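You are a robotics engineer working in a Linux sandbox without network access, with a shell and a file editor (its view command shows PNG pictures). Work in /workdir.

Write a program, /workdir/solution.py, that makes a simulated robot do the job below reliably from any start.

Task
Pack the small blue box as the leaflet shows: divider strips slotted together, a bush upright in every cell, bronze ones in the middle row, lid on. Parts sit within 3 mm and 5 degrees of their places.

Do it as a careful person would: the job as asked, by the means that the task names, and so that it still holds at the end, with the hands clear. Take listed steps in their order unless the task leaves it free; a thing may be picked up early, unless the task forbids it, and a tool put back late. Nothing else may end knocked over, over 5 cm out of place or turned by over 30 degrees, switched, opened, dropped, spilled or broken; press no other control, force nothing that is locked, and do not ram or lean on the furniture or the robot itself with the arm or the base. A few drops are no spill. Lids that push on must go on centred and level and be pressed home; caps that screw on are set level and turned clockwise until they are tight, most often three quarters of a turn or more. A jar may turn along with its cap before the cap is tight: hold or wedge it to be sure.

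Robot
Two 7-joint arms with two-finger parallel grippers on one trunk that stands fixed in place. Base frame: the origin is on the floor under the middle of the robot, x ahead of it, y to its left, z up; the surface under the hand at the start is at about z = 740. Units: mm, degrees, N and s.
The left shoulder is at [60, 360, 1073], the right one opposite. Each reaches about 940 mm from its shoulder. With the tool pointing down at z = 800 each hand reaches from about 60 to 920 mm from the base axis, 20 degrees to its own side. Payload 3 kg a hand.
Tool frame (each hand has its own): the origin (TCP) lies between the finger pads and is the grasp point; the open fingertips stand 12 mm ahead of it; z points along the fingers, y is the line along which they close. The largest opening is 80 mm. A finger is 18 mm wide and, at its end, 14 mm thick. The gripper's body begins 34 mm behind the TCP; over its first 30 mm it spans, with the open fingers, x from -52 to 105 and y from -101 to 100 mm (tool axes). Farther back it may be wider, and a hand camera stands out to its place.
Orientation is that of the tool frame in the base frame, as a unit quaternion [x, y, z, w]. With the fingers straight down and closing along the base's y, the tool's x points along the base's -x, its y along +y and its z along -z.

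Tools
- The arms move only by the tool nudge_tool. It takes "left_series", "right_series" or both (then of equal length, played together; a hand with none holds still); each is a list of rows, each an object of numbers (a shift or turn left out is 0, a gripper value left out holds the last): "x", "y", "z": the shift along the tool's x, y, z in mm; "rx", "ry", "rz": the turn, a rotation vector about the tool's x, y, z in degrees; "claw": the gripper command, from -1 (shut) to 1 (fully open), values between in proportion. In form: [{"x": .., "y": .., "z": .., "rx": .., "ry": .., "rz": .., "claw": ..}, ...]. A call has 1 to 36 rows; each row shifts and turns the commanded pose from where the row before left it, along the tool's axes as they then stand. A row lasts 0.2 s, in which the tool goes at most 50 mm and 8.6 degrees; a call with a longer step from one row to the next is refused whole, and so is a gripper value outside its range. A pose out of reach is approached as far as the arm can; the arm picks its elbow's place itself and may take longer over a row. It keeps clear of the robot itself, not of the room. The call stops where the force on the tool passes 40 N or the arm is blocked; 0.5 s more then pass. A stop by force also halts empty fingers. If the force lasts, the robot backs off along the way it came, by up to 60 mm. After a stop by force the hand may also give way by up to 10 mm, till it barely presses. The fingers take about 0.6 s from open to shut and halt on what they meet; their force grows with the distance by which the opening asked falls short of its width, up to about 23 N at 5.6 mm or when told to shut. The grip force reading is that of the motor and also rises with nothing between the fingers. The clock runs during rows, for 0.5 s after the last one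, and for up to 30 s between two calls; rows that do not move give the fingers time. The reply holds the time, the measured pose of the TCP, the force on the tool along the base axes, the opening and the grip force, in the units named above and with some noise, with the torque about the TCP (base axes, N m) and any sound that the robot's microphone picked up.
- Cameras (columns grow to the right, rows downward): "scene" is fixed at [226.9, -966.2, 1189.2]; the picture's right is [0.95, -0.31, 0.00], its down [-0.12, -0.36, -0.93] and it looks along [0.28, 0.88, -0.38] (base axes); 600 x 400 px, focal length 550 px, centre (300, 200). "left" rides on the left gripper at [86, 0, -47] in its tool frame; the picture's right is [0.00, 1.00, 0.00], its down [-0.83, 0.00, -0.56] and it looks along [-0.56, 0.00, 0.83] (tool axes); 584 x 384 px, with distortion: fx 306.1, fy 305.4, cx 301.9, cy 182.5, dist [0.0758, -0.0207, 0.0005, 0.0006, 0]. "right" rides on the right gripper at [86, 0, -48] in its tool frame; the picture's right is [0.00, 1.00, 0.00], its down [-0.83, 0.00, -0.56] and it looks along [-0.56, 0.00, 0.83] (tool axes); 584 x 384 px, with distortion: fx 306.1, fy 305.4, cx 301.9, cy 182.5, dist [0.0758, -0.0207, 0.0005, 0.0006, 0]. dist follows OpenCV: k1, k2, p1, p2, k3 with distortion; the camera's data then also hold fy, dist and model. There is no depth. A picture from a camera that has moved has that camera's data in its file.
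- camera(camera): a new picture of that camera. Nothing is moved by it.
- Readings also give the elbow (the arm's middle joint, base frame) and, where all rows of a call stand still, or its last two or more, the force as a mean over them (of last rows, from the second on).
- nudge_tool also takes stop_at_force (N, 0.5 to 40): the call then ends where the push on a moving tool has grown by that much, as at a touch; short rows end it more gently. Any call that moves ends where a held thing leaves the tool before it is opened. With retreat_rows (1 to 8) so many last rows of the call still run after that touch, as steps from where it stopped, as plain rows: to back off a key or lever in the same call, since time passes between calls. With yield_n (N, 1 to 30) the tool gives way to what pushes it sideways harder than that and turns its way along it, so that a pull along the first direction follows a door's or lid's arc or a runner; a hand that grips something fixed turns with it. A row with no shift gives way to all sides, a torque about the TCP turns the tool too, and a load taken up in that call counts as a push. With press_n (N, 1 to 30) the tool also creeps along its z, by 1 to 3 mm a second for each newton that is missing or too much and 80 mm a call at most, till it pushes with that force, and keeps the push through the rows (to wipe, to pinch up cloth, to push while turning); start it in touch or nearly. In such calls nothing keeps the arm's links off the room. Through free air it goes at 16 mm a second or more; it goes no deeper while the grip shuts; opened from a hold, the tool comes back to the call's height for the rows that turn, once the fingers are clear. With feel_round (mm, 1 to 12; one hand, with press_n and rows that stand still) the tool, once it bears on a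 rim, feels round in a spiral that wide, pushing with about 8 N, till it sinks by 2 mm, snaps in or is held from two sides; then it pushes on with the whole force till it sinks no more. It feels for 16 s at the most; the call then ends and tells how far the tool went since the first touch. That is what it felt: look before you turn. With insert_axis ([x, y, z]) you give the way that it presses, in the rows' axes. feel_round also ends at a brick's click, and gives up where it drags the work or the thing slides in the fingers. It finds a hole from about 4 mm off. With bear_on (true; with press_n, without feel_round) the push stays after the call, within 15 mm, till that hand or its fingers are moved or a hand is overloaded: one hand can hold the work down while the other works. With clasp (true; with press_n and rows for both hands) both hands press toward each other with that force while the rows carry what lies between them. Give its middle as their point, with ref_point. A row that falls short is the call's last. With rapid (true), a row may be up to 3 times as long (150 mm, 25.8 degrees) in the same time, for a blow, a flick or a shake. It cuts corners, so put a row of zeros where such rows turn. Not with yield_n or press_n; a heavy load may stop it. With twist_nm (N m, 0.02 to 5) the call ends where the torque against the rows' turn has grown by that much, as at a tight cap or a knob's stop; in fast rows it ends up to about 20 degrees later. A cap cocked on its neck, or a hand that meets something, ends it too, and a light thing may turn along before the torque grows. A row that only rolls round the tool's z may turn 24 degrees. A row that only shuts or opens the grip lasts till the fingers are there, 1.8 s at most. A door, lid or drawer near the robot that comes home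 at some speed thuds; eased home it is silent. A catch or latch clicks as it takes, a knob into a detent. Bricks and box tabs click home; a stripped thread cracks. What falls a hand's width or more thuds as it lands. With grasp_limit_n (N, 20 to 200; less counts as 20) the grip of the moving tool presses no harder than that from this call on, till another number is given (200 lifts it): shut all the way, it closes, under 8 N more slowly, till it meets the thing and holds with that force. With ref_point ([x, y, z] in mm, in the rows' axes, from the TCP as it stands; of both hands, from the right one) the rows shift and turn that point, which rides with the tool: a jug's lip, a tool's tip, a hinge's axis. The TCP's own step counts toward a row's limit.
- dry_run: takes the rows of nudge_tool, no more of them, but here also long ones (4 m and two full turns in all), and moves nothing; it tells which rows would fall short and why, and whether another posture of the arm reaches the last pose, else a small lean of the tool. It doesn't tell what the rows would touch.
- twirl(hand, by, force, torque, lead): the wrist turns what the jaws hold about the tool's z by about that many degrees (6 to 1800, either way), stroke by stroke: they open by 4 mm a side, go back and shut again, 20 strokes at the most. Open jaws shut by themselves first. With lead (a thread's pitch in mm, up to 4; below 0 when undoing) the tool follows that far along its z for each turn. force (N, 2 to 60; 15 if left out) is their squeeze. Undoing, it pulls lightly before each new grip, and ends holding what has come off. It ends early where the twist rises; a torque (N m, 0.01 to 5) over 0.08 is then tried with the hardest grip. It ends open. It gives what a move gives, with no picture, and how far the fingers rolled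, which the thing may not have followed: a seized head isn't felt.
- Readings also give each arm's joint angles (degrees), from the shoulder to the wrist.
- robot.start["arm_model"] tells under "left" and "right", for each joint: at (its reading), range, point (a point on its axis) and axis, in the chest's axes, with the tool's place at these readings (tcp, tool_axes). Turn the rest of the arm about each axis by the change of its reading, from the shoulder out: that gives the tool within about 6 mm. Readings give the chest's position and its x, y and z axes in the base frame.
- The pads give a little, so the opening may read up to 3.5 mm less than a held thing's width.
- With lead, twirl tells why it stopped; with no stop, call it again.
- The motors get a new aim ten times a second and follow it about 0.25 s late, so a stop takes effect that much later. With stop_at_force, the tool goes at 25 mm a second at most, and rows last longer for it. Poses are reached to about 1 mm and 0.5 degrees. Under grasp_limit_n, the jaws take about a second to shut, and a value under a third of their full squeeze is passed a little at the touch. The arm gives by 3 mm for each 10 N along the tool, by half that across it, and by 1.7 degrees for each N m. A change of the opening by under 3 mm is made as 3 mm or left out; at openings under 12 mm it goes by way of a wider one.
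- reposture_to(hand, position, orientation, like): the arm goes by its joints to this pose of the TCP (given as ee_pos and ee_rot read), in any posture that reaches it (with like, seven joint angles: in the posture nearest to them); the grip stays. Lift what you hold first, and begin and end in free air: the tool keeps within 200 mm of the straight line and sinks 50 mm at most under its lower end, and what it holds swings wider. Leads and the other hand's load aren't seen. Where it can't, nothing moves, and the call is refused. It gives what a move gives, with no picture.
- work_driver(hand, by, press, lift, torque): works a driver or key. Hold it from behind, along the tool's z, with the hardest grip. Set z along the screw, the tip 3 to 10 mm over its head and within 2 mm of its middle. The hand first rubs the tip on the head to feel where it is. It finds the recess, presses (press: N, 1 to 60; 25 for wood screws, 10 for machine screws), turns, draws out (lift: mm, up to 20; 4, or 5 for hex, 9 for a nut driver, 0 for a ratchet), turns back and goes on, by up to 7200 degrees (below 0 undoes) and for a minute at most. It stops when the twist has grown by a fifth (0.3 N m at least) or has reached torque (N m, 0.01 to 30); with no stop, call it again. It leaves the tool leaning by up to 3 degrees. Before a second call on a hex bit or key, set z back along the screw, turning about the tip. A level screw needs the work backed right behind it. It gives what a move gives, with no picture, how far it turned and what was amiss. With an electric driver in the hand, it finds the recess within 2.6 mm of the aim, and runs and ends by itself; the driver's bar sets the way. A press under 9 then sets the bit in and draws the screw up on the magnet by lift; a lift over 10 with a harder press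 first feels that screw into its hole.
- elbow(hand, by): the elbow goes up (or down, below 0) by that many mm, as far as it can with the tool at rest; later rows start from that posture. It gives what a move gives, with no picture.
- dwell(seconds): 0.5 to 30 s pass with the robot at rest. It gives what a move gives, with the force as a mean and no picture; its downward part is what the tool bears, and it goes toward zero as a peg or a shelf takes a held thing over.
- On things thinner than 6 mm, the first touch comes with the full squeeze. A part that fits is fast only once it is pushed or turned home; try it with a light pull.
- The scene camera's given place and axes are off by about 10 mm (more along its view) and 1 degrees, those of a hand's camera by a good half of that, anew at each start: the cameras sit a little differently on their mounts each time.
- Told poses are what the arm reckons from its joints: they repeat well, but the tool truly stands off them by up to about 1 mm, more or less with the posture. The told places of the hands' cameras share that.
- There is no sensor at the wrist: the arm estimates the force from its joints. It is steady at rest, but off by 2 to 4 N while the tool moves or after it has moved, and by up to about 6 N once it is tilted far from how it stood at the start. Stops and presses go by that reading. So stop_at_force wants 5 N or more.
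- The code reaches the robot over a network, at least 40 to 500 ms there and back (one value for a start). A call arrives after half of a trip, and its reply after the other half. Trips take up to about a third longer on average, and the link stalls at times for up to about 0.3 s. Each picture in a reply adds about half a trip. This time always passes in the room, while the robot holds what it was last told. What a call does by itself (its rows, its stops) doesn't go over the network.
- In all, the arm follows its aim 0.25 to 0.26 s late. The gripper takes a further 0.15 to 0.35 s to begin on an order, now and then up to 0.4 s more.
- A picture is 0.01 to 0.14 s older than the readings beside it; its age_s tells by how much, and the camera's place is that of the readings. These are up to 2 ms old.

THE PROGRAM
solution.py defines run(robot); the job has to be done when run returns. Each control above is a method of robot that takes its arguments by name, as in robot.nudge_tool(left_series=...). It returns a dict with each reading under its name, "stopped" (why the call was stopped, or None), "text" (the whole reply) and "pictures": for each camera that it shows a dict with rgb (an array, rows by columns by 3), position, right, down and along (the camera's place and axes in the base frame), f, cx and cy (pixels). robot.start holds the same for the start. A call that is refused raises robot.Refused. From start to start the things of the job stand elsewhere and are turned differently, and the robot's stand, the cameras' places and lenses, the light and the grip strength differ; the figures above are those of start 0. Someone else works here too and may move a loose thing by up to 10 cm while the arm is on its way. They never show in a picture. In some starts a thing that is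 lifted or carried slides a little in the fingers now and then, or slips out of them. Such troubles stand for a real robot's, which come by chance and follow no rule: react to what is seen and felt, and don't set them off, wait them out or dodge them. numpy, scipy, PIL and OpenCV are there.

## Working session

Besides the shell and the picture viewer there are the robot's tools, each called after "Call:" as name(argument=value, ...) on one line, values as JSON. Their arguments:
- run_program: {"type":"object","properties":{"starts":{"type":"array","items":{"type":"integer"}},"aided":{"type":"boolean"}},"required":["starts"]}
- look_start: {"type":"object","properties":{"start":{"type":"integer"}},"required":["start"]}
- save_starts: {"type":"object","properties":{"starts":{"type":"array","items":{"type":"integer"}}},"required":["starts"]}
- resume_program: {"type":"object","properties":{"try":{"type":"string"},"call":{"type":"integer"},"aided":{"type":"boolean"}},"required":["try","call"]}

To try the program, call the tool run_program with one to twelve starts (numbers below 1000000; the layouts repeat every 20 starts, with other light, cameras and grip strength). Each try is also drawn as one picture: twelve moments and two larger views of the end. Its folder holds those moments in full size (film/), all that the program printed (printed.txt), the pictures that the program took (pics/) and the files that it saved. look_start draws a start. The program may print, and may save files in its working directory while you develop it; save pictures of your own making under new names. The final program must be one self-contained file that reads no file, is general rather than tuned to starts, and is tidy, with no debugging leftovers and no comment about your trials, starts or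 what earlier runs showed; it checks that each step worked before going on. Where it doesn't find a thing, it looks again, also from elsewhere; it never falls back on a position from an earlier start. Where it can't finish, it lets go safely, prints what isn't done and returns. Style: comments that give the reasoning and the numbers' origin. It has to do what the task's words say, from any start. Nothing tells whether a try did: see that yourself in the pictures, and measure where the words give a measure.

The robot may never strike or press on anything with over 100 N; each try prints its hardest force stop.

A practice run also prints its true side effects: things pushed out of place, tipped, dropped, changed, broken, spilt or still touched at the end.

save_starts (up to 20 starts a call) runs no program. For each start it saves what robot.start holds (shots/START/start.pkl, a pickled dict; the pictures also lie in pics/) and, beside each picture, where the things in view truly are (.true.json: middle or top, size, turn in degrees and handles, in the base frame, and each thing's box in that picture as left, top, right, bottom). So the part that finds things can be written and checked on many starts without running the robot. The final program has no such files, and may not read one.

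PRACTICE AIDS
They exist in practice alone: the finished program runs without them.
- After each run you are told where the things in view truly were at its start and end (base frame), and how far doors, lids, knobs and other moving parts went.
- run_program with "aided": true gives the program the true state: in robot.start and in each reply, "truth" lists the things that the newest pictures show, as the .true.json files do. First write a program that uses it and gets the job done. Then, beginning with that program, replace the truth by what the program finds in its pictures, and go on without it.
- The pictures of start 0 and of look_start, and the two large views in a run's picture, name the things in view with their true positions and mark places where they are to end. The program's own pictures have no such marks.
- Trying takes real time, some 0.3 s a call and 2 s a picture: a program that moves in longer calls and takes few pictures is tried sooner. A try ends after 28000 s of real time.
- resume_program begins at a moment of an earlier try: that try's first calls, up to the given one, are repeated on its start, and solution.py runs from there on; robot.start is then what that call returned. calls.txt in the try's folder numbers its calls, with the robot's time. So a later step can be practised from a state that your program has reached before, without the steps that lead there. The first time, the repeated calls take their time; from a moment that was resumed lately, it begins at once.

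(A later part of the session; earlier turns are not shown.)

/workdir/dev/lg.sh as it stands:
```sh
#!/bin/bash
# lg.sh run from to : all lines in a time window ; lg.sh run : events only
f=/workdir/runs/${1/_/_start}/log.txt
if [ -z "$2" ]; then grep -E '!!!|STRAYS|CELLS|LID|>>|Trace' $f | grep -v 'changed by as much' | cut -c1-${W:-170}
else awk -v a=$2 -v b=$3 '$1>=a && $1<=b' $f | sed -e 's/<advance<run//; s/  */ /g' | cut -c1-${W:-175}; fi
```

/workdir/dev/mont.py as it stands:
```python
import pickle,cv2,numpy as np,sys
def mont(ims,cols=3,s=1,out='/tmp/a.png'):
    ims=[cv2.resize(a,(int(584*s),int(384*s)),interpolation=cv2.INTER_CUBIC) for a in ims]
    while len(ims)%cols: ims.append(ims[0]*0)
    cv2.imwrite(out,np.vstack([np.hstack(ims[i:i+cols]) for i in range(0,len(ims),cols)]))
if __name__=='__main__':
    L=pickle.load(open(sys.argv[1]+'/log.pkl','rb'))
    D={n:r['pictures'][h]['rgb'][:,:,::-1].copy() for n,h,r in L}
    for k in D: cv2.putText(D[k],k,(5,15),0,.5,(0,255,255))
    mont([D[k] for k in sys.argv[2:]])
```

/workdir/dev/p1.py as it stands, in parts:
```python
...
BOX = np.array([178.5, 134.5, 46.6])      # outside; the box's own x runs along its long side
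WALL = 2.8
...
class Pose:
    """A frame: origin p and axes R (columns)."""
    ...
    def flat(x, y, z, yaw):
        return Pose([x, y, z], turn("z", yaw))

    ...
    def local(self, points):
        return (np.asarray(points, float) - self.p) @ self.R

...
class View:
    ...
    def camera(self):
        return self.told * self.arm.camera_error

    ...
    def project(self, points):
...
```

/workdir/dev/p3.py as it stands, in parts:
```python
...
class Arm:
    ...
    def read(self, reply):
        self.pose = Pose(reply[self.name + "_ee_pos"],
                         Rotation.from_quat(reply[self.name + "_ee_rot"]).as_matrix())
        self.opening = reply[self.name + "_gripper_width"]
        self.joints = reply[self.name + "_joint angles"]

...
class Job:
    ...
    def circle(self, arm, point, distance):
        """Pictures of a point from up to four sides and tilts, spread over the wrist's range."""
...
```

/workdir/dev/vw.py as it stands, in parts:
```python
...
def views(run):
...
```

View /tmp/a.png

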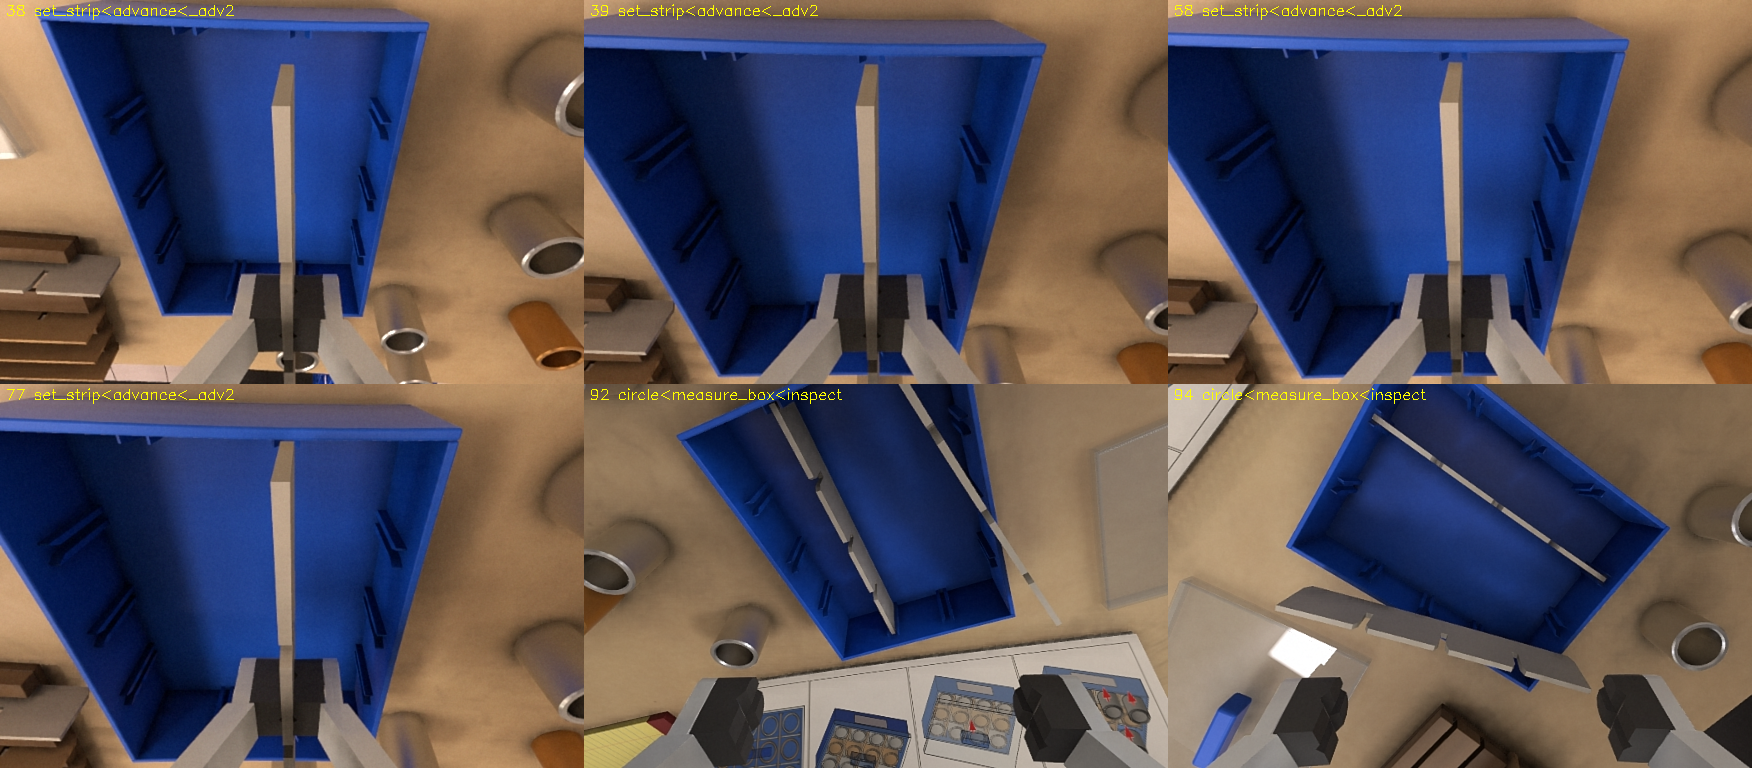

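```bash
cd /workdir; dev/lg.sh 015_36 70 140 | grep -E 'fit_box|calibrate|spot_box'; cat > /tmp/t.py <<'E'
exec(open('dev/vw.py').read())
V=views('015_start36')
print([t for t in V[39].truth if 'box' in t['name']], V[39].arm.camera_error.p, V[39].arm.table)
ims=[]
for i in (38,39):
    v=V[i]; box=Pose.flat(612.6,40.8,740.1,6.3)
    im=cv2.resize(v.raw[:110,:,::-1],None,fx=3,fy=3,interpolation=cv2.INTER_CUBIC)
    for z,c,w in ((0,(0,0,255),0),(BOX[2],(0,255,0),0),(BOX[2],(0,255,255),WALL)):
        for s in (-1,1):
            for q in v.project(box([[s*(BOX[0]/2-w),y,z] for y in np.arange(-66,67,6)])):
                if np.abs(q).max()<2000: cv2.circle(im,tuple(np.round(q*3+1).astype(int).tolist()),1,c,-1)
    ims.append(im); print(box.local(v.camera.p))
cv2.imwrite('/tmp/a.png',np.vstack(ims))
E
python /tmp/t.py
```

```text
 78.9 fit_box P[633.5 20.8 740.1] r[6.4 0. 0. ] x [633.5 20.8 740.1 6.4] share 1.00 n 223
 119.3 spot_box P[613.5 45.3 740. ] r[6.3 0. 0. ]
 136.0 fit_box P[611.3 42.9 740.2] r[6.5 0. 0. ] x [611.3 42.9 740.2 6.5] share 0.97 n 943
[{'name': 'small transit box', 'centre': [613.0, 42.0, 763.0], 'size': [179.0, 135.0, 47.0], 'yaw': -174.0, 'tilt': 0, 'foot_top_z': [740.0, 787.0]}] [ 3.16  1.09 -9.14] 740.3679339644272
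[104.77 -22.46 168.46]
[105.26 -26.08 132.76]
```

View /tmp/a.png

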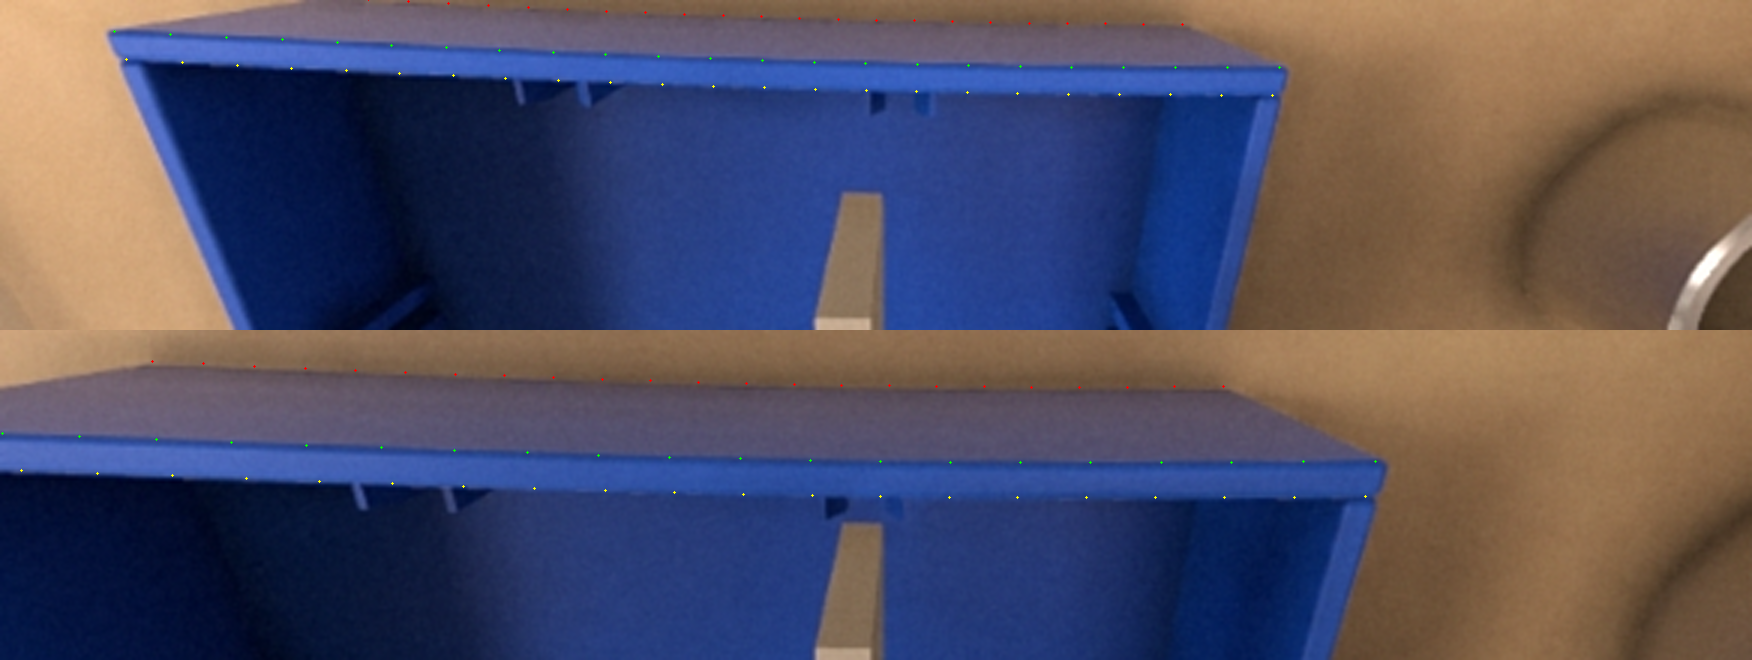

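```bash
cd /workdir; ls; ls dev; cat dev/mk.sh; wc -l dev/p1.py dev/p2.py dev/stray.py dev/p3.py dev/tail.py
```

```text
dev
pics
runs
shots
solution.py
start0
ed.py
exlib.py
lg.sh
m1.py
m2.py
mk.sh
mont.py
off.py
p1.py
p2.py
p3.py
p3_old.py
rebuild.py
stray.py
stray_old.py
t1.py
t10.py
t11.py
t12.py
t13.py
t14.py
t15.py
t16.py
t17.py
t18.py
t19.py
t2.py
t20.py
t21.py
t22.py
t23.py
t24.py
t25.py
t26.py
t27.py
t28.py
t29.py
t3.py
t30.py
t4.py
t5.py
t6.py
t7.py
t8.py
t9.py
tail.py
v0.py
vw.py
x_drop.py
x_knock.py
#!/bin/bash
cd /workdir; cat dev/p1.py dev/p2.py dev/stray.py dev/p3.py > solution.py
[ "$1" = final ] || cat dev/tail.py >> solution.py
python -m py_compile solution.py && rm -rf __pycache__; wc -l solution.py
  399 dev/p1.py
  398 dev/p2.py
  166 dev/stray.py
  841 dev/p3.py
   76 dev/tail.py
 1880 total
```

```bash
cd /workdir; cat dev/p1.py
```

```text
"""Pack the small blue box: two long strips, three short strips, four bronze bushes in the
middle row, eight steel bushes, lid (the leaflet's order).

The left hand sets the strips and the lid, the right hand the bushes. Everything is found with
the hand cameras, which are first calibrated on the box. Units: mm, degrees, N; base frame.
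"""
from itertools import islice

import cv2
import numpy as np
from scipy.ndimage import gaussian_filter, map_coordinates, maximum_filter
from scipy.spatial.transform import Rotation

# Sizes of the parts, measured in calibrated pictures.
TABLE = 740.0                             # bench top, from the task; refined per arm
BOX = np.array([178.5, 134.5, 46.6])      # outside; the box's own x runs along its long side
WALL = 2.8
FLOOR = 3.5                               # the box's floor above the bench
PITCH = 44.0                              # from cell to cell and from strip to strip
STRIP_LENGTH = {"long": 171.6, "short": 127.6}
STRIP_HEIGHT, STRIP_THICK = 32.0, 3.0
SLOT_MOUTH = 3.8                          # half the width of a slot at its chamfered mouth
RACK = np.array([111.0, 140.0, 15.0])     # its x runs along the grooves
RACK_TOP = 38.0                           # top edge of a strip that stands in the rack
RACK_PITCH = 30.0
BUSH_OUT, BUSH_IN, BUSH_HEIGHT = 18.0, 14.0, 40.0
LID = np.array([185.0, 141.0])
SKIRT = 7.7                               # how far the lid comes down over the box's walls
HANDLE = np.array([54.8, 13.3, 16.3])     # as its outline shows it, edges rounded off
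HANDLE_TOP = 29.2                         # above the lower edge of the skirt
BENCH_COLOUR = np.array([190.0, 158.0, 115.0])   # pictures are balanced to give the bench this

UP = np.array([0.0, 0.0, 1.0])


class Setback(Exception):
    """A step went wrong; it can be tried again after a fresh look."""


# ---------------------------------------------------------------------------- geometry

def turn(axis, degrees):
    return Rotation.from_euler(axis, degrees, degrees=True).as_matrix()


def rotvec(degrees):
    return Rotation.from_rotvec(degrees, degrees=True).as_matrix()


def as_rotvec(matrix):
    return Rotation.from_matrix(matrix).as_rotvec(degrees=True)


def heading(degrees):
    return np.array([np.cos(np.radians(degrees)), np.sin(np.radians(degrees)), 0.0])


def bearing(vector):
    return np.degrees(np.arctan2(vector[1], vector[0]))


def wrap(angle, period=360.0):
    return (angle + period / 2) % period - period / 2


def at(point, z):
    return np.array([point[0], point[1], z], float)


def apart(a, b):
    return float(np.hypot(a[0] - b[0], a[1] - b[1]))


def distances(points, place):
    """From each of many points to one place, as seen from above."""
    return np.linalg.norm(points[..., :2] - place[:2], axis=-1)


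class Pose:
    """A frame: origin p and axes R (columns)."""

    def __init__(self, p, R):
        self.p, self.R = np.array(p, float), np.array(R, float)

    @staticmethod
    def flat(x, y, z, yaw):
        return Pose([x, y, z], turn("z", yaw))

    @property
    def yaw(self):
        return bearing(self.R[:, 0])

    def __call__(self, points):
        return np.asarray(points, float) @ self.R.T + self.p

    def __mul__(self, other):
        return Pose(self(other.p), self.R @ other.R)

    def inverse(self):
        return Pose(-self.p @ self.R, self.R.T)

    def local(self, points):
        return (np.asarray(points, float) - self.p) @ self.R

    def shifted(self, by):
        return Pose(self.p + by, self.R)

    def raised(self, by):
        return self.shifted(by * UP)

    def spun(self, degrees):
        return Pose(self.p, self.R @ turn("z", degrees))

    def nudged(self, six):
        """Shifted and turned in its own axes by x, y, z, rx, ry, rz."""
        return self * Pose(six[:3], rotvec(six[3:6]))


def tool_pose(point, yaw, pitch=0.0):
    """Fingers down. The camera looks toward the yaw; the pitch tips its view downward."""
    return Pose(point, turn("z", yaw) @ turn("y", pitch + 180.0))


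def tool_yaw(pose):
    return bearing(pose.R[:, 1]) - 90.0


def box_place(x, y, height, yaw=0.0):
    return Pose.flat(x * PITCH, y * PITCH, FLOOR + height, yaw)


# The leaflet's order. Places are in the box's frame, at the top of a strip or a bush.
STRIP_PLACES = ([("long", box_place(0, y, STRIP_HEIGHT)) for y in (-0.5, 0.5)]
                + [("short", box_place(x, 0, STRIP_HEIGHT, 90)) for x in (0, -1, 1)])
BUSH_PLACES = [("steel" if y else "bronze", box_place(x, y, BUSH_HEIGHT))
               for y in (0, -1, 1) for x in (-1.5, 1.5, -0.5, 0.5)]
LID_PLACE = Pose.flat(0, 0, BOX[2] - SKIRT, 0)


# ---------------------------------------------------------------------------- pictures

class View:
    """One picture of a hand camera, corrected by that arm's latest calibration."""

    def __init__(self, picture, arm):
        self.arm = arm
        self.raw = picture["rgb"]
        axes = np.array([picture["right"], picture["down"], picture["along"]]).T
        self.told = Pose(picture["position"], Rotation.from_matrix(axes).as_matrix())
        self.f = np.array([picture["f"], picture.get("fy", picture["f"])])
        # The centre is told from the picture's corner; array indices count pixel middles.
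        self.centre = np.array([picture["cx"], picture["cy"]]) - 0.5
        self.dist = np.array(picture.get("dist", np.zeros(5)), float)
        self.opening = arm.opening

    @property
    def rgb(self):
        return self.raw * self.arm.balance.astype(np.float32)

    @property
    def camera(self):
        return self.told * self.arm.camera_error

    @property
    def tool(self):
        return self.told * self.arm.mount.inverse()

    def project(self, points):
        q = self.camera.local(points)
        depth = np.maximum(q[..., 2], 1.0)
        x, y = q[..., 0] / depth, q[..., 1] / depth
        k1, k2, p1, p2, k3 = self.dist
        r2 = np.minimum(x * x + y * y, 2.0)   # the polynomial folds back outside the picture
        gain = 1 + r2 * (k1 + r2 * (k2 + r2 * k3))
        u = x * gain + 2 * p1 * x * y + p2 * (r2 + 2 * x * x)
        v = y * gain + p1 * (r2 + 2 * y * y) + 2 * p2 * x * y
        return np.stack([u, v], -1) * self.f + self.centre

    def outline(self, points, margin=0):
        """Mask of the pixels that a convex body covers."""
        mask = np.zeros(self.raw.shape[:2], np.uint8)
        pixels = np.clip(self.project(points), -3000, 3000).astype(np.float32)
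        cv2.fillConvexPoly(mask, np.round(cv2.convexHull(pixels)).astype(np.int32), 1)
        return cv2.dilate(mask, np.ones((2 * margin + 1,) * 2, np.uint8)) > 0

    def clear(self, load=None):
        """Mask of the pixels hidden neither by the fingers nor by a load (tool frame)."""
        hidden = np.zeros(self.raw.shape[:2], bool)
        for side in (-1, 1):
            for section in (((13, 14), (-9, 16)), ((-8, 16), (-34, 34))):    # (z, thickness)
                corners = [[x, side * (self.opening / 2 + y), z] for z, thick in section
                           for x in (-10, 10) for y in (-1, thick)]
                hidden |= self.outline(self.tool(corners), 3)
        if load is not None:
            hidden |= self.outline(self.tool(load), 4)
        return ~hidden

    def sample(self, image, pixels, outside=np.nan):
        where = [pixels[..., 1], pixels[..., 0]]
        if image.ndim == 2:
            return map_coordinates(image, where, output=np.float32, order=1, cval=outside)
        return np.stack([self.sample(image[..., c], pixels, outside) for c in range(3)], -1)

    def sees(self, points, clear=None):
        clear = self.clear() if clear is None else clear
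        return self.sample(clear.astype(np.float32), self.project(points), 0.0) > 0.99

    def rectified(self, points):
        """The picture laid on a grid of points, and where on the grid it shows something."""
        pixels = self.project(points).astype(np.float32)
        image = cv2.remap(self.rgb, pixels, None, cv2.INTER_LINEAR,
                          borderMode=cv2.BORDER_REPLICATE)
        return image, cv2.remap(self.clear().astype(np.float32), pixels, None,
                                cv2.INTER_LINEAR) > 0.99


class Grid:
    """A level raster; rows run along the base's x and columns along its y."""

    def __init__(self, low, high, step):
        self.low, self.step = np.array(low[:2], float), step
        xs, ys = (np.arange(low[i], high[i], step) for i in (0, 1))
        self.xy = np.stack(np.meshgrid(xs, ys, indexing="ij"), -1)
        self.shape = self.xy.shape[:2]

    def points(self, z):
        return np.dstack([self.xy, np.full(self.shape, z)])

    def share(self, views, z, test):
        """For each cell, the share of the views in which test(colour) holds, and their count."""
        hits, count = np.zeros(self.shape), np.zeros(self.shape)
        for view in views:
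            image, seen = view.rectified(self.points(z))
            hits += test(image) & seen
            count += seen
        return hits / np.maximum(count, 1), count

    def blobs(self, mask):
        """Area, middle, long side, short side and yaw of each blob, the largest first."""
        count, labels, stats, _ = cv2.connectedComponentsWithStats(mask.astype(np.uint8))
        found = []
        for k in range(1, count):
            area = stats[k, cv2.CC_STAT_AREA] * self.step ** 2
            if area > 100:
                middle, (a, b), yaw = cv2.minAreaRect(self.xy[labels == k].astype(np.float32))
                found.append((area, np.array(middle), max(a, b) + self.step,
                              min(a, b) + self.step, yaw if a > b else yaw + 90))
        return sorted(found, key=lambda blob: -blob[0])


# All of the bench that the hands can work on.
BENCH = Grid((230, -680), (1030, 560), 2.0)


def warmth(rgb):
    """Red against blue, whatever the brightness: -1 is pure blue, 0 grey, 1 pure orange."""
    return (rgb[..., 0] - rgb[..., 2]) / (rgb[..., 0] + rgb[..., 2] + 8.0)


def is_blue(rgb):
    return warmth(rgb) < -0.35


# ---------------------------------------------------------------------------- edge fitting

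class Edges:
    """Points on a model's edges, each with the edge's direction and a way out of the face."""

    def __init__(self, points, along, outward):
        self.points = np.array(points, float).reshape(-1, 3)
        self.along = np.broadcast_to(np.array(along, float), self.points.shape)
        self.outward = np.broadcast_to(np.array(outward, float), self.points.shape)

    @staticmethod
    def line(a, b, outward, step):
        a, b = np.array(a, float), np.array(b, float)
        length = np.linalg.norm(b - a)
        return Edges(np.linspace(a, b, max(3, int(length / step))), (b - a) / length, outward)

    @staticmethod
    def circle(radius, z, sign, count=72):
        rays = np.array([heading(a) for a in np.arange(count) * 360.0 / count])
        return Edges(rays * radius + z * UP, np.cross(UP, rays), sign * rays)

    @staticmethod
    def join(parts):
        return Edges(*(np.vstack([getattr(part, name) for part in parts])
                       for name in ("points", "along", "outward")))


def block_outline(size, eye, base=0.0, trim=3.0, step=2.5, grazing=(0.0,)):
    """The edges of a block that make its outline as seen from eye (in the block's frame).

    A side face counts as seen from a certain slope on; grazing lists the slopes to allow for.
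    """
    half = size / 2
    middle = (base + half[2]) * UP
    eye, parts = eye - middle, []
    limits = [half + slope * abs(eye[2]) * np.array([1, 1, 0]) for slope in grazing]
    for axis in range(3):
        i, j = (k for k in range(3) if k != axis)
        for si in (-1, 1):
            for sj in (-1, 1):
                if any((si * eye[i] > limit[i]) != (sj * eye[j] > limit[j]) for limit in limits):
                    out = si * np.eye(3)[i] + sj * np.eye(3)[j]
                    run = np.eye(3)[axis] * (half[axis] - trim)
                    parts.append(Edges.line(middle + out * half - run, middle + out * half + run,
                                            out, step))
    return Edges.join(parts)


def blue_border(steps, inside, outside):
    """How strongly a colour step leads from a blue thing to something that isn't blue."""
    within, beyond = inside[..., 2] - inside[..., 0], outside[..., 2] - outside[..., 0]
    return (steps[..., 0] - steps[..., 2]) * (within > 5) * (beyond < 0.6 * within)


def darker_outside(steps, inside, outside):
    return -steps.mean(-1)


def any_border(steps, inside, outside):
    return np.sqrt((steps ** 2).mean(-1))


def search_edges(view, clear, pose, edges, contrast, reach):
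    """Look across each model edge, reach pixels to either side, for the real one.

    Returns the visible model points, the pixels found, the edges' normals in the picture and
    the strength of each find.
    """
    pixels = view.project(pose(edges.points))
    tangent = view.project(pose(edges.points + 0.2 * edges.along)) - pixels
    normal = tangent[:, ::-1] * [1, -1] / (np.linalg.norm(tangent, axis=1)[:, None] + 1e-9)
    out = view.project(pose(edges.points + 0.2 * edges.outward)) - pixels
    normal *= np.where((out * normal).sum(1) < 0, -1, 1)[:, None]
    offsets = np.arange(-reach - 4, reach + 4.1, 0.5)
    track = pixels[:, None] + offsets[:, None] * normal[:, None]
    free = view.sample(clear.astype(np.float32), track, 0.0) > 0.99
    visible = free[:, np.abs(offsets) <= 4].all(1)
    colours = view.sample(view.rgb, track[visible], 0.0)
    free = free[visible, :-8] & free[visible, 8:]
    offsets = offsets[4:-4]
    # A step is taken over 2 pixels, the colours on its two sides 2 pixels away from it.
    response = free * np.maximum(contrast(colours[:, 6:-2] - colours[:, 2:-6],
                                          colours[:, :-8], colours[:, 8:]), 0)
    nearness = np.exp(-0.5 * (offsets / reach) ** 2) * (np.abs(offsets) <= reach)
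    peaks = response >= maximum_filter(response, (1, 5))
    window = (response * peaks * nearness).argmax(1).clip(3, len(offsets) - 4)[:, None]
    window = window + np.arange(-3, 4)
    around = np.take_along_axis(response, window, 1)
    strength = around[:, 3]
    weight = np.maximum(around - 0.5 * strength[:, None], 0) + 1e-9
    shift = (weight * offsets[window]).sum(1) / weight.sum(1)
    found = pixels[visible] + shift[:, None] * normal[visible]
    return edges.points[visible], found, normal[visible], strength


class Fit:
    """Moves a model until its edges lie on those in the pictures.

    place(x, view) gives the model's pose for the parameters x, and edges(eye) its edges as
    seen from a point in its own frame. spread says how far each parameter may plausibly be
    from its first value. Afterwards share is the part of the visible edge points that lie
    within snug pixels of the model, and doubt is each parameter's standard error.
    """

    def __init__(self, views, place, edges, contrast, first, spread, reaches,
                 load=None, least=6.0, snug=1.0):
        first, spread = np.array(first, float), np.array(spread, float)
        clear = [view.clear(load) for view in views]
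        self.x, self.share, self.count, self.doubt = first, 0.0, 0, spread
        for reach in reaches:
            finds, visible = [], 0
            for view, mask in zip(views, clear):
                pose = place(self.x, view)
                points, pixels, normal, strength = search_edges(
                    view, mask, pose, edges(pose.local(view.camera.p)), contrast, reach)
                good = strength > least
                visible += len(good)
                finds.append((view, points[good], pixels[good], normal[good]))

            def misfit(x):
                return np.concatenate([((view.project(place(x, view)(points)) - pixels)
                                        * normal).sum(1) for view, points, pixels, normal in finds])

            # Cauchy weights, renewed a few times, let stray finds fade out.
            scale = max(0.4, reach / 6)
            for _ in range(4):
                error = misfit(self.x)
                slope = np.array([misfit(self.x + 0.01 * e) - error
                                  for e in np.eye(len(first))]).T / 0.01
                weight = 1 / (1 + (error / scale) ** 2)
                normal_matrix = (slope.T * weight) @ slope + np.diag(spread ** -2)
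                pull = slope.T @ (weight * error) + (self.x - first) / spread ** 2
                self.x = self.x - np.linalg.solve(normal_matrix, pull)
            self.count = int((np.abs(misfit(self.x)) < snug).sum())
            self.share = self.count / max(visible, 1)
            self.doubt = np.sqrt(np.diag(np.linalg.inv(normal_matrix)))
```

```bash
cd /workdir; cat dev/p2.py
```

```text
# ---------------------------------------------------------------------------- the box

# Seen at under 15 degrees, a glossy blue face may mirror the bench and pass for it.
MIRRORING = np.tan(np.radians(15))


def box_edges(eye):
    return block_outline(BOX, eye, grazing=(0.0, MIRRORING))


def spot_box(views, bench):
    """Rough middle and yaw of the box: the one large blue patch on the bench, or None."""
    blue, _ = BENCH.share(views, TABLE + 30, is_blue)
    cell = cv2.getStructuringElement(cv2.MORPH_ELLIPSE, (21, 21))    # bridges packed bushes
    patches = cv2.morphologyEx((blue > 0.4).astype(np.uint8), cv2.MORPH_CLOSE, cell)
    for _, middle, length, width, yaw in BENCH.blobs(patches):
        if 165 < length < 235 and 120 < width < 190 and bench.margin(middle) > 30:
            return Pose.flat(*middle, TABLE, yaw)
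    return None


def best_fit(make, guess, radius):
    """The fit that starts at the guess if it is good, else the best of those round it."""
    fits = [make(guess.p)]
    if fits[0].share < 0.68 or apart(fits[0].x, guess.p) > radius / 2:
        fits += [make(guess.p + radius * heading(d)) for d in range(0, 360, 60)]
    return max(fits, key=lambda fit: fit.share - 0.01 * apart(fit.x, guess.p))


def fit_box(views, guess, load=None):
    """The box's pose from its outline, or None where the pictures don't fix it.

    Its height is left a little free, since the arm's error changes with its posture.
    """
    def make(start):
        return Fit(views, lambda x, _: Pose.flat(*x), box_edges, blue_border,
                   [*start[:2], views[0].arm.table, guess.yaw], [20, 20, 1, 20], (20, 10, 5, 2.5),
                   load)

    fit = best_fit(make, guess, 6)
    if fit.share < 0.6 or fit.count < 40 or fit.doubt.max() > 0.9:
        return None
    return Pose.flat(*fit.x)


def calibrate(arm, views, guess):
    """Find how the camera truly sits on its hand, and the bench's height for this arm.

    The box stands still while the hand turns and tips, so only the right correction makes all
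    its outlines agree. Returns the box's pose, or None where they don't agree.
    """
    def place(x, _):
        arm.camera_error = Pose(x[4:7], rotvec(x[7:10]))
        return Pose.flat(*x[:4])

    def make(start):
        # The mount is off by some 6 mm and 0.6 degrees (the task). Hundreds of edge points
        # share each picture's pose error, so the spreads are narrowed to keep their say.
        return Fit(views, place, box_edges, blue_border, [*start[:2], TABLE, guess.yaw] + [0] * 6,
                   [20, 20, 0.2, 20, 3, 3, 3, 0.5, 0.5, 0.5], (40, 30, 30, 20, 12, 6, 3, 2.5),
                   least=12)

    before = arm.camera_error
    fit = best_fit(make, guess, 10)
    if fit.share < 0.6:
        arm.camera_error = before
        return None
    arm.table = fit.x[2]
    return place(fit.x, None)


# ---------------------------------------------------------------------------- bushes

# The rim is chamfered by a millimetre, so its edges lie that much under its top.
RIM_EDGES = Edges.join([Edges.circle(BUSH_IN, -1, -1), Edges.circle(BUSH_OUT, -1, 1)])


def ring_score(view, grid, z):
    """How much a bush's rim at height z stands out, for a middle at each cell of the grid.

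    All the way round, a rim is lighter than the bore and unlike what lies outside it.
    """
    image, seen = view.rectified(grid.points(z))
    image, seen = np.log(image + 10), seen.astype(np.float32)
    total, count = np.zeros(grid.shape, np.float32), np.zeros(grid.shape, np.float32)
    rays = [heading(a) / grid.step for a in range(0, 360, 15)]
    for ray in rays:
        def moved(source, radius):
            shift = np.array([[1, 0, -radius * ray[1]], [0, 1, -radius * ray[0]]])
            return cv2.warpAffine(source, shift, grid.shape[::-1])
        bore, rim, beyond = (moved(image, r) for r in (BUSH_IN - 2, BUSH_IN + 2, BUSH_OUT + 2.5))
        lighter = np.clip((rim - bore).max(-1) / 0.3, -1, 1)
        unlike = np.clip(np.ptp(rim - beyond, axis=-1) / 0.2 + (rim - beyond).max(-1) / 0.4, 0, 1)
        valid = moved(seen, BUSH_OUT + 2.5) > 0.99
        total += valid * lighter * (0.4 + 0.6 * unlike)
        count += valid
    return total / np.maximum(count, 0.85 * len(rays))


class Bush:
    """An upright bush: its middle, how surely it was seen (up to 2) and its warmth."""

    def __init__(self, middle, quality, tint):
        self.middle, self.quality, self.tint = middle, quality, tint

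    @property
    def kind(self):
        # Steel mirrors the bench and measures up to 0.36; bronze measures 0.46 or more.
        return "bronze" if self.tint > 0.41 else "steel"


def spot_bushes(view, low, high, z):
    """The upright bushes that one picture shows between two corners, their rims at height z."""
    grid = Grid(low, high, 1.5)
    score = ring_score(view, grid, z)
    smooth = gaussian_filter(score, 1.0)
    peaks = (score > 0.7) & (smooth >= maximum_filter(smooth, 15))
    bushes = []
    for guess, ring in zip(grid.xy[peaks], score[peaks]):
        size = 200 / np.linalg.norm(view.camera.p - at(guess, z))    # pixels grow when near
        fit = Fit([view], lambda x, _: Pose.flat(x[0], x[1], z, 0), lambda eye: RIM_EDGES,
                  any_border, guess, [10, 10], (max(4, 4 * size), max(2.5, 2 * size), 2),
                  snug=max(1.0, size))
        # A rim in full view scores over 0.9 and other things under 0.8; between them, a rim
        # that is partly hidden still fits well where it shows.
        if ring > 0.85 or (ring > 0.7 and fit.share > 0.62):
            # A rim may glint white, so its warmest parts count, and those of the bore too.
            top = np.vstack([Edges.circle(r, z, 1).points for r in (8, 10, 12, 14, 16, 17)])
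            top += at(fit.x, 0)
            tints = warmth(view.sample(view.rgb, view.project(top[view.sees(top)])))
            bushes.append(Bush(fit.x, ring + fit.share, np.percentile(tints, 90)))
    return bushes


def bush_body():
    return np.vstack([Edges.circle(BUSH_OUT, z, 1, 24).points for z in (0, -BUSH_HEIGHT)])


def merge_bushes(sightings):
    """One bush for each group of sightings, the surest first."""
    bushes = []
    for seen in sorted(sightings, key=lambda bush: -bush.quality):
        if all(apart(bush.middle, seen.middle) > 2 * BUSH_IN for bush in bushes):
            tints = [twin.tint for twin in sightings if apart(twin.middle, seen.middle) < 6]
            bushes.append(Bush(seen.middle, seen.quality, np.median(tints)))
    return bushes


def read_cells(views, box, known):
    """For each cell, the bush that stands in it (its middle in the box's frame), or None.

    Unless one is known to have gone in, two pictures have to agree: from one side, a bush
    that lies on top can pass for it.
    """
    rims = box.p[2] + FLOOR + BUSH_HEIGHT
    seen = [bush for view in views for bush in spot_bushes(view, box.p - 125, box.p + 125, rims)]
    cells = []
    for (_, place), before in zip(BUSH_PLACES, known):
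        near = [bush for bush in seen if apart(bush.middle, box(place.p)) < 5]
        if len(near) < (1 if before else 2):
            cells.append(None)
            continue
        middle = np.median([box.local(at(bush.middle, rims))[:2] for bush in near], axis=0)
        # With blue below them instead of the bench, both kinds measure 0.1 colder.
        cells.append(Bush(middle, 2.0, np.median([bush.tint for bush in near]) + 0.1))
    return cells


# ---------------------------------------------------------------------------- bench and leaflet

def balance(arm, views):
    """Take out this camera's cast and brightness: most of the bench's middle is bare."""
    middle = Grid((540, -500), (700, 400), 6.0).points(TABLE)
    arm.balance = np.ones(3)
    colours = np.vstack([image[seen] for image, seen in (v.rectified(middle) for v in views)])
    arm.balance = BENCH_COLOUR / np.median(colours[warmth(colours) > 0.1], axis=0)


def brightness(rgb):
    return rgb.sum(-1) / BENCH_COLOUR.sum()


def is_bench(rgb):
    return (np.abs(warmth(rgb) - warmth(BENCH_COLOUR)) < 0.075) & (brightness(rgb) > 0.5)


def is_paper(rgb):
    return (np.abs(warmth(rgb) - 0.03) < 0.12) & (brightness(rgb) > 0.6)


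class Bench:
    """The bench's near and side edges, and the leaflet that leans at its back."""

    LEAFLET_RUN = 0.53      # it leans back by 28 degrees: so much for each mm of height

    def __init__(self, views):
        bare, count = BENCH.share(views, TABLE, is_bench)
        xs, ys = BENCH.xy[:, 0, 0], BENCH.xy[0, :, 1]
        rows = bare[:, (ys > -550) & (ys < 400)].mean(1) > 0.4
        self.near = xs[np.convolve(rows, np.ones(10), "same").argmax()]
        columns = bare[(xs > self.near + 20) & (xs < self.near + 350)].mean(0) > 0.6
        self.right, self.left = ys[columns].min(), ys[columns].max()
        paper, _ = BENCH.share(views, TABLE, is_paper)
        paper = (paper > 0.6) & (ys > self.right + 30) & (ys < self.left - 30)
        # The leaflet is 420 wide; its blank lower margin is the first wide band of white.
        wide = (paper.sum(1) * BENCH.step > 200) & (xs > self.near + 300)
        if not wide.any():
            raise Setback("the leaflet wasn't found")
        self.back = xs[wide.argmax()] - 4
        foot = paper[np.abs(xs - self.back - 15) < 20].any(0).astype(float)
        middle = ys[np.convolve(foot, np.ones(int(420 / BENCH.step)), "same").argmax()]
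        self.leaflet = middle - 225, middle + 225

    def leaflet_gap(self, points):
        """How far the nearest of the points stays from the leaflet."""
        x, y, z = np.asarray(points).reshape(-1, 3).T
        before = self.back + (z - TABLE) * self.LEAFLET_RUN - x
        return np.max([before, self.leaflet[0] - y, y - self.leaflet[1]], axis=0).min()

    def margin(self, point):
        """How far a point lies inside the free part of the bench."""
        return min(point[0] - self.near, self.back - point[0],
                   point[1] - self.right, self.left - point[1])


# ---------------------------------------------------------------------------- strips

def top_edges(kind):
    """The long edges of a strip's top face. Its frame lies in the middle of that face."""
    half, thick = STRIP_LENGTH[kind] / 2, STRIP_THICK / 2
    slots = (-PITCH, 0, PITCH) if kind == "long" else ()
    cuts = [-half, *(slot + side * SLOT_MOUTH for slot in slots for side in (-1, 1)), half]
    return Edges.join([Edges.line([a + 1.5, side * thick, 0], [b - 1.5, side * thick, 0],
                                  [0, side, 0], 1.0)
                       for a, b in zip(cuts[::2], cuts[1::2]) for side in (-1, 1)])


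def spot_rack(views, bench):
    """The rack's middle and yaw (x along its grooves).

    It is the largest dark brown patch. Its yaw is that at which the light top edges of the
    strips fall on lines RACK_PITCH apart.
    """
    dark, _ = BENCH.share(views, TABLE + RACK[2],
                          lambda rgb: (brightness(rgb) < 0.7) & (warmth(rgb) > 0.03))
    dark *= (BENCH.xy[..., 0] > bench.near) & (BENCH.xy[..., 0] < bench.back)
    middle = BENCH.xy.reshape(-1, 2)[gaussian_filter(dark, 35 / BENCH.step).argmax()]
    grid = Grid(middle - 140, middle + 140, 1.0)
    ridges, count = np.zeros((2, *grid.shape))
    for view in views:
        image, seen = view.rectified(grid.points(view.arm.table + RACK_TOP))
        ridges += seen * cv2.morphologyEx(np.log(brightness(image) + 0.05), cv2.MORPH_TOPHAT,
                                          cv2.getStructuringElement(cv2.MORPH_ELLIPSE, (9, 9)))
        count += seen
    ridges = gaussian_filter(ridges / np.maximum(count, 1), 1.0)

    def sweep(yaw, along, across):
        cells = 140 + across[:, None, None] * heading(yaw + 90) + along[:, None] * heading(yaw)
        return map_coordinates(ridges, [cells[..., 0], cells[..., 1]], order=1)

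    comb = np.arange(4 * RACK_PITCH + 1) % RACK_PITCH == 0
    yaws = np.arange(-180, 0, 1.0)
    scores = np.array([np.correlate(sweep(yaw, np.arange(-45, 46, 3), np.arange(-90, 91)).mean(1),
                                    comb, "valid") for yaw in yaws])
    best, shift = np.unravel_index(scores.argmax(), scores.shape)
    return Pose.flat(*middle, TABLE, yaws[best]).nudged([0, shift - 30, 0, 0, 0, 0])


def centre_rack(view, rack):
    """Correct the rack's place along its grooves by its two ends, seen from near; or None.

    It is darker than the bench and, unlike a shadow, redder. At the end nearer to the camera
    the end face shows too, so the far end is the one to go by.
    """
    if (rack.p - view.camera.p) @ rack.R[:, 0] < 0:
        rack = rack.spun(180)
    along = np.arange(-RACK[0] / 2 - 35, RACK[0] / 2 + 35.1)
    points = rack([[[x, y, RACK[2]] for x in along] for y in range(-50, 51, 2)])
    red, green, _ = np.log(view.sample(view.rgb + 1, view.project(points), 1.0)).T
    rise = np.correlate(np.median(3 * (red - green) - green, 1), [-1, -1, -1, 0, 1, 1, 1], "same")
    span = int(RACK[0]) + 2
    near, far = np.minimum(maximum_filter(rise, 7)[:-span], 1.2), -rise[span:]
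    best = (near * far * (far > 0))[4:-4].argmax() + 4
    if min(near[best], far[best]) < 0.4:
        return None
    return rack.nudged([along[best + span] - RACK[0] / 2, 0, 0, 0, 0, 0])


def strips_in_rack(views, rack):
    """Kind and pose of each strip that stands in the rack: long ones are grey, short ones tan."""
    strips = []
    for groove in range(-2, 3):
        pose = rack.nudged([0, groove * RACK_PITCH, RACK_TOP, 0, 0, 0])
        tops, lifts = [], []
        for view in views:
            lines = pose([[[x, y, 0] for x in range(-38, 39, 4)] for y in (-2, -1, 0, 1, 2, -9, 9)])
            if view.sees(lines).all():
                colours = np.median(view.sample(view.rgb, view.project(lines)), axis=1)
                top = colours[brightness(colours[:5]).argmax()]
                tops.append(warmth(top))
                lifts.append(brightness(top) / brightness(colours[5:]).mean())
        if tops and np.median(lifts) > 1.3:
            strips.append(("long" if np.median(tops) < 0.2 else "short", pose))
    return strips


def fit_strip(view, kind, guess, reaches=(20, 8, 3)):
    """A standing strip's pose from its light top face (not its place along itself), or None."""
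    def place(x, _):
        return guess.nudged([0, x[0], 0, 0, 0, x[1]])

    fit = Fit([view], place, lambda eye: top_edges(kind), darker_outside, [0, 0], [5, 5],
              reaches, least=10)
    return place(fit.x, view) if fit.share > 0.45 and fit.count > 40 else None


def strip_in_box(views, kind, pose):
    """Whether a strip's top shows at its place. An empty place scores under 0.1."""
    fit = Fit(views, lambda x, _: pose.nudged([0, x[0], x[1], 0, 0, x[2]]),
              lambda eye: top_edges(kind), darker_outside, [0] * 3, [2, 2, 2], (5, 3), least=10)
    return fit.share > 0.35 and np.abs(fit.x).max() < 3


def strip_body(kind):
    half = STRIP_LENGTH[kind] / 2
    return np.array([[x, y, z] for x in (-half, half) for y in (-1.5, 1.5)
                     for z in (0, -STRIP_HEIGHT)])


def held_strip(view, kind, guess):
    """Where a strip sits in the fingers (tool frame), seen against the blue box; or None.

    The camera lies almost in the strip's plane. It sees the near end's lower corner, which
    tells the place along the strip, and the strip's width, which tells its distance.
    """
    end = np.sign(guess.R[0, 0])
    size = np.array([STRIP_LENGTH[kind], STRIP_THICK, STRIP_HEIGHT])
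    shifts = np.arange(-12, 12.1, 0.25)
    corner = (view.tool * guess)([[[end * (size[0] / 2 + s - 1), y, 1 - STRIP_HEIGHT]
                                   for s in shifts] for y in np.arange(-2.5, 2.6, 0.5)])
    bare = ~(warmth(view.sample(view.rgb, view.project(corner))) > -0.2).any(0)
    if bare[0] or not bare.any():
        return None
    guess = guess.nudged([end * shifts[bare.argmax()], 0, 0, 0, 0, 0])

    def edges(eye):
        outline = block_outline(size, eye, -STRIP_HEIGHT, trim=0.5, step=0.7)
        near = guess(outline.points)[:, 0] > 33      # farther on, the fingers are behind it
        return Edges(outline.points[near], outline.along[near], -outline.outward[near])

    def place(x, _):
        return view.tool * guess.nudged([x[0], x[1], x[2], 0, x[3], x[4]])

    fit = Fit([view], place, edges, blue_border, [0] * 5, [2, 1, 1, 1, 0.5], (8, 4, 2.5), least=12)
    # Against the blue, the light end looks half a millimetre longer than it is.
    held = view.tool.inverse() * place(fit.x - [end * 0.5, 0, 0, 0, 0], view)
    return held if fit.share > 0.45 else None


# ---------------------------------------------------------------------------- the lid

def handle_edges(eye):
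    """The lid is clear, so it is told by its blue handle. Its frame lies level with its foot."""
    return block_outline(HANDLE, eye, HANDLE_TOP - HANDLE[2], step=1.0, grazing=(MIRRORING,))


def handle_body():
    return np.array([[x, y, HANDLE_TOP - z] for x in (-28, 28) for y in (-7, 7) for z in (0, 18)])


def on_bench(lid):
    return lid.p[2] < TABLE + 5


def fit_lid(views, guess):
    """The lid's pose, or None. Off the bench its height and lean are fitted too."""
    if on_bench(guess):
        guess = Pose.flat(*guess.p[:2], views[0].arm.table, guess.yaw)
    loose = 0.01 if on_bench(guess) else 8
    fit = Fit(views, lambda x, _: guess.nudged(x), handle_edges, blue_border, [0] * 6,
              [10, 10, loose, loose, loose, 10], (10, 5, 2.5), least=12, snug=1.5)
    if fit.share < 0.6 or fit.count < 40 or fit.doubt.max() > 2:
        return None
    return guess.nudged(fit.x)


def spot_lid(views, bench):
    """The lid on the bench, on the box or half-way between, or None."""
    for z in TABLE + LID_PLACE.p[2] * np.array([0, 1.1, 0.6]):
        blue, _ = BENCH.share(views, z + HANDLE_TOP - 5, is_blue)
        for _, middle, length, width, yaw in BENCH.blobs(blue > 0.55):
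            if 42 < length < 80 and width < 35 and bench.leaflet_gap(at(middle, TABLE)) > 20:
                lid = fit_lid(views, Pose.flat(*middle, z, yaw))
                if lid is not None:
                    return lid
    return None
```

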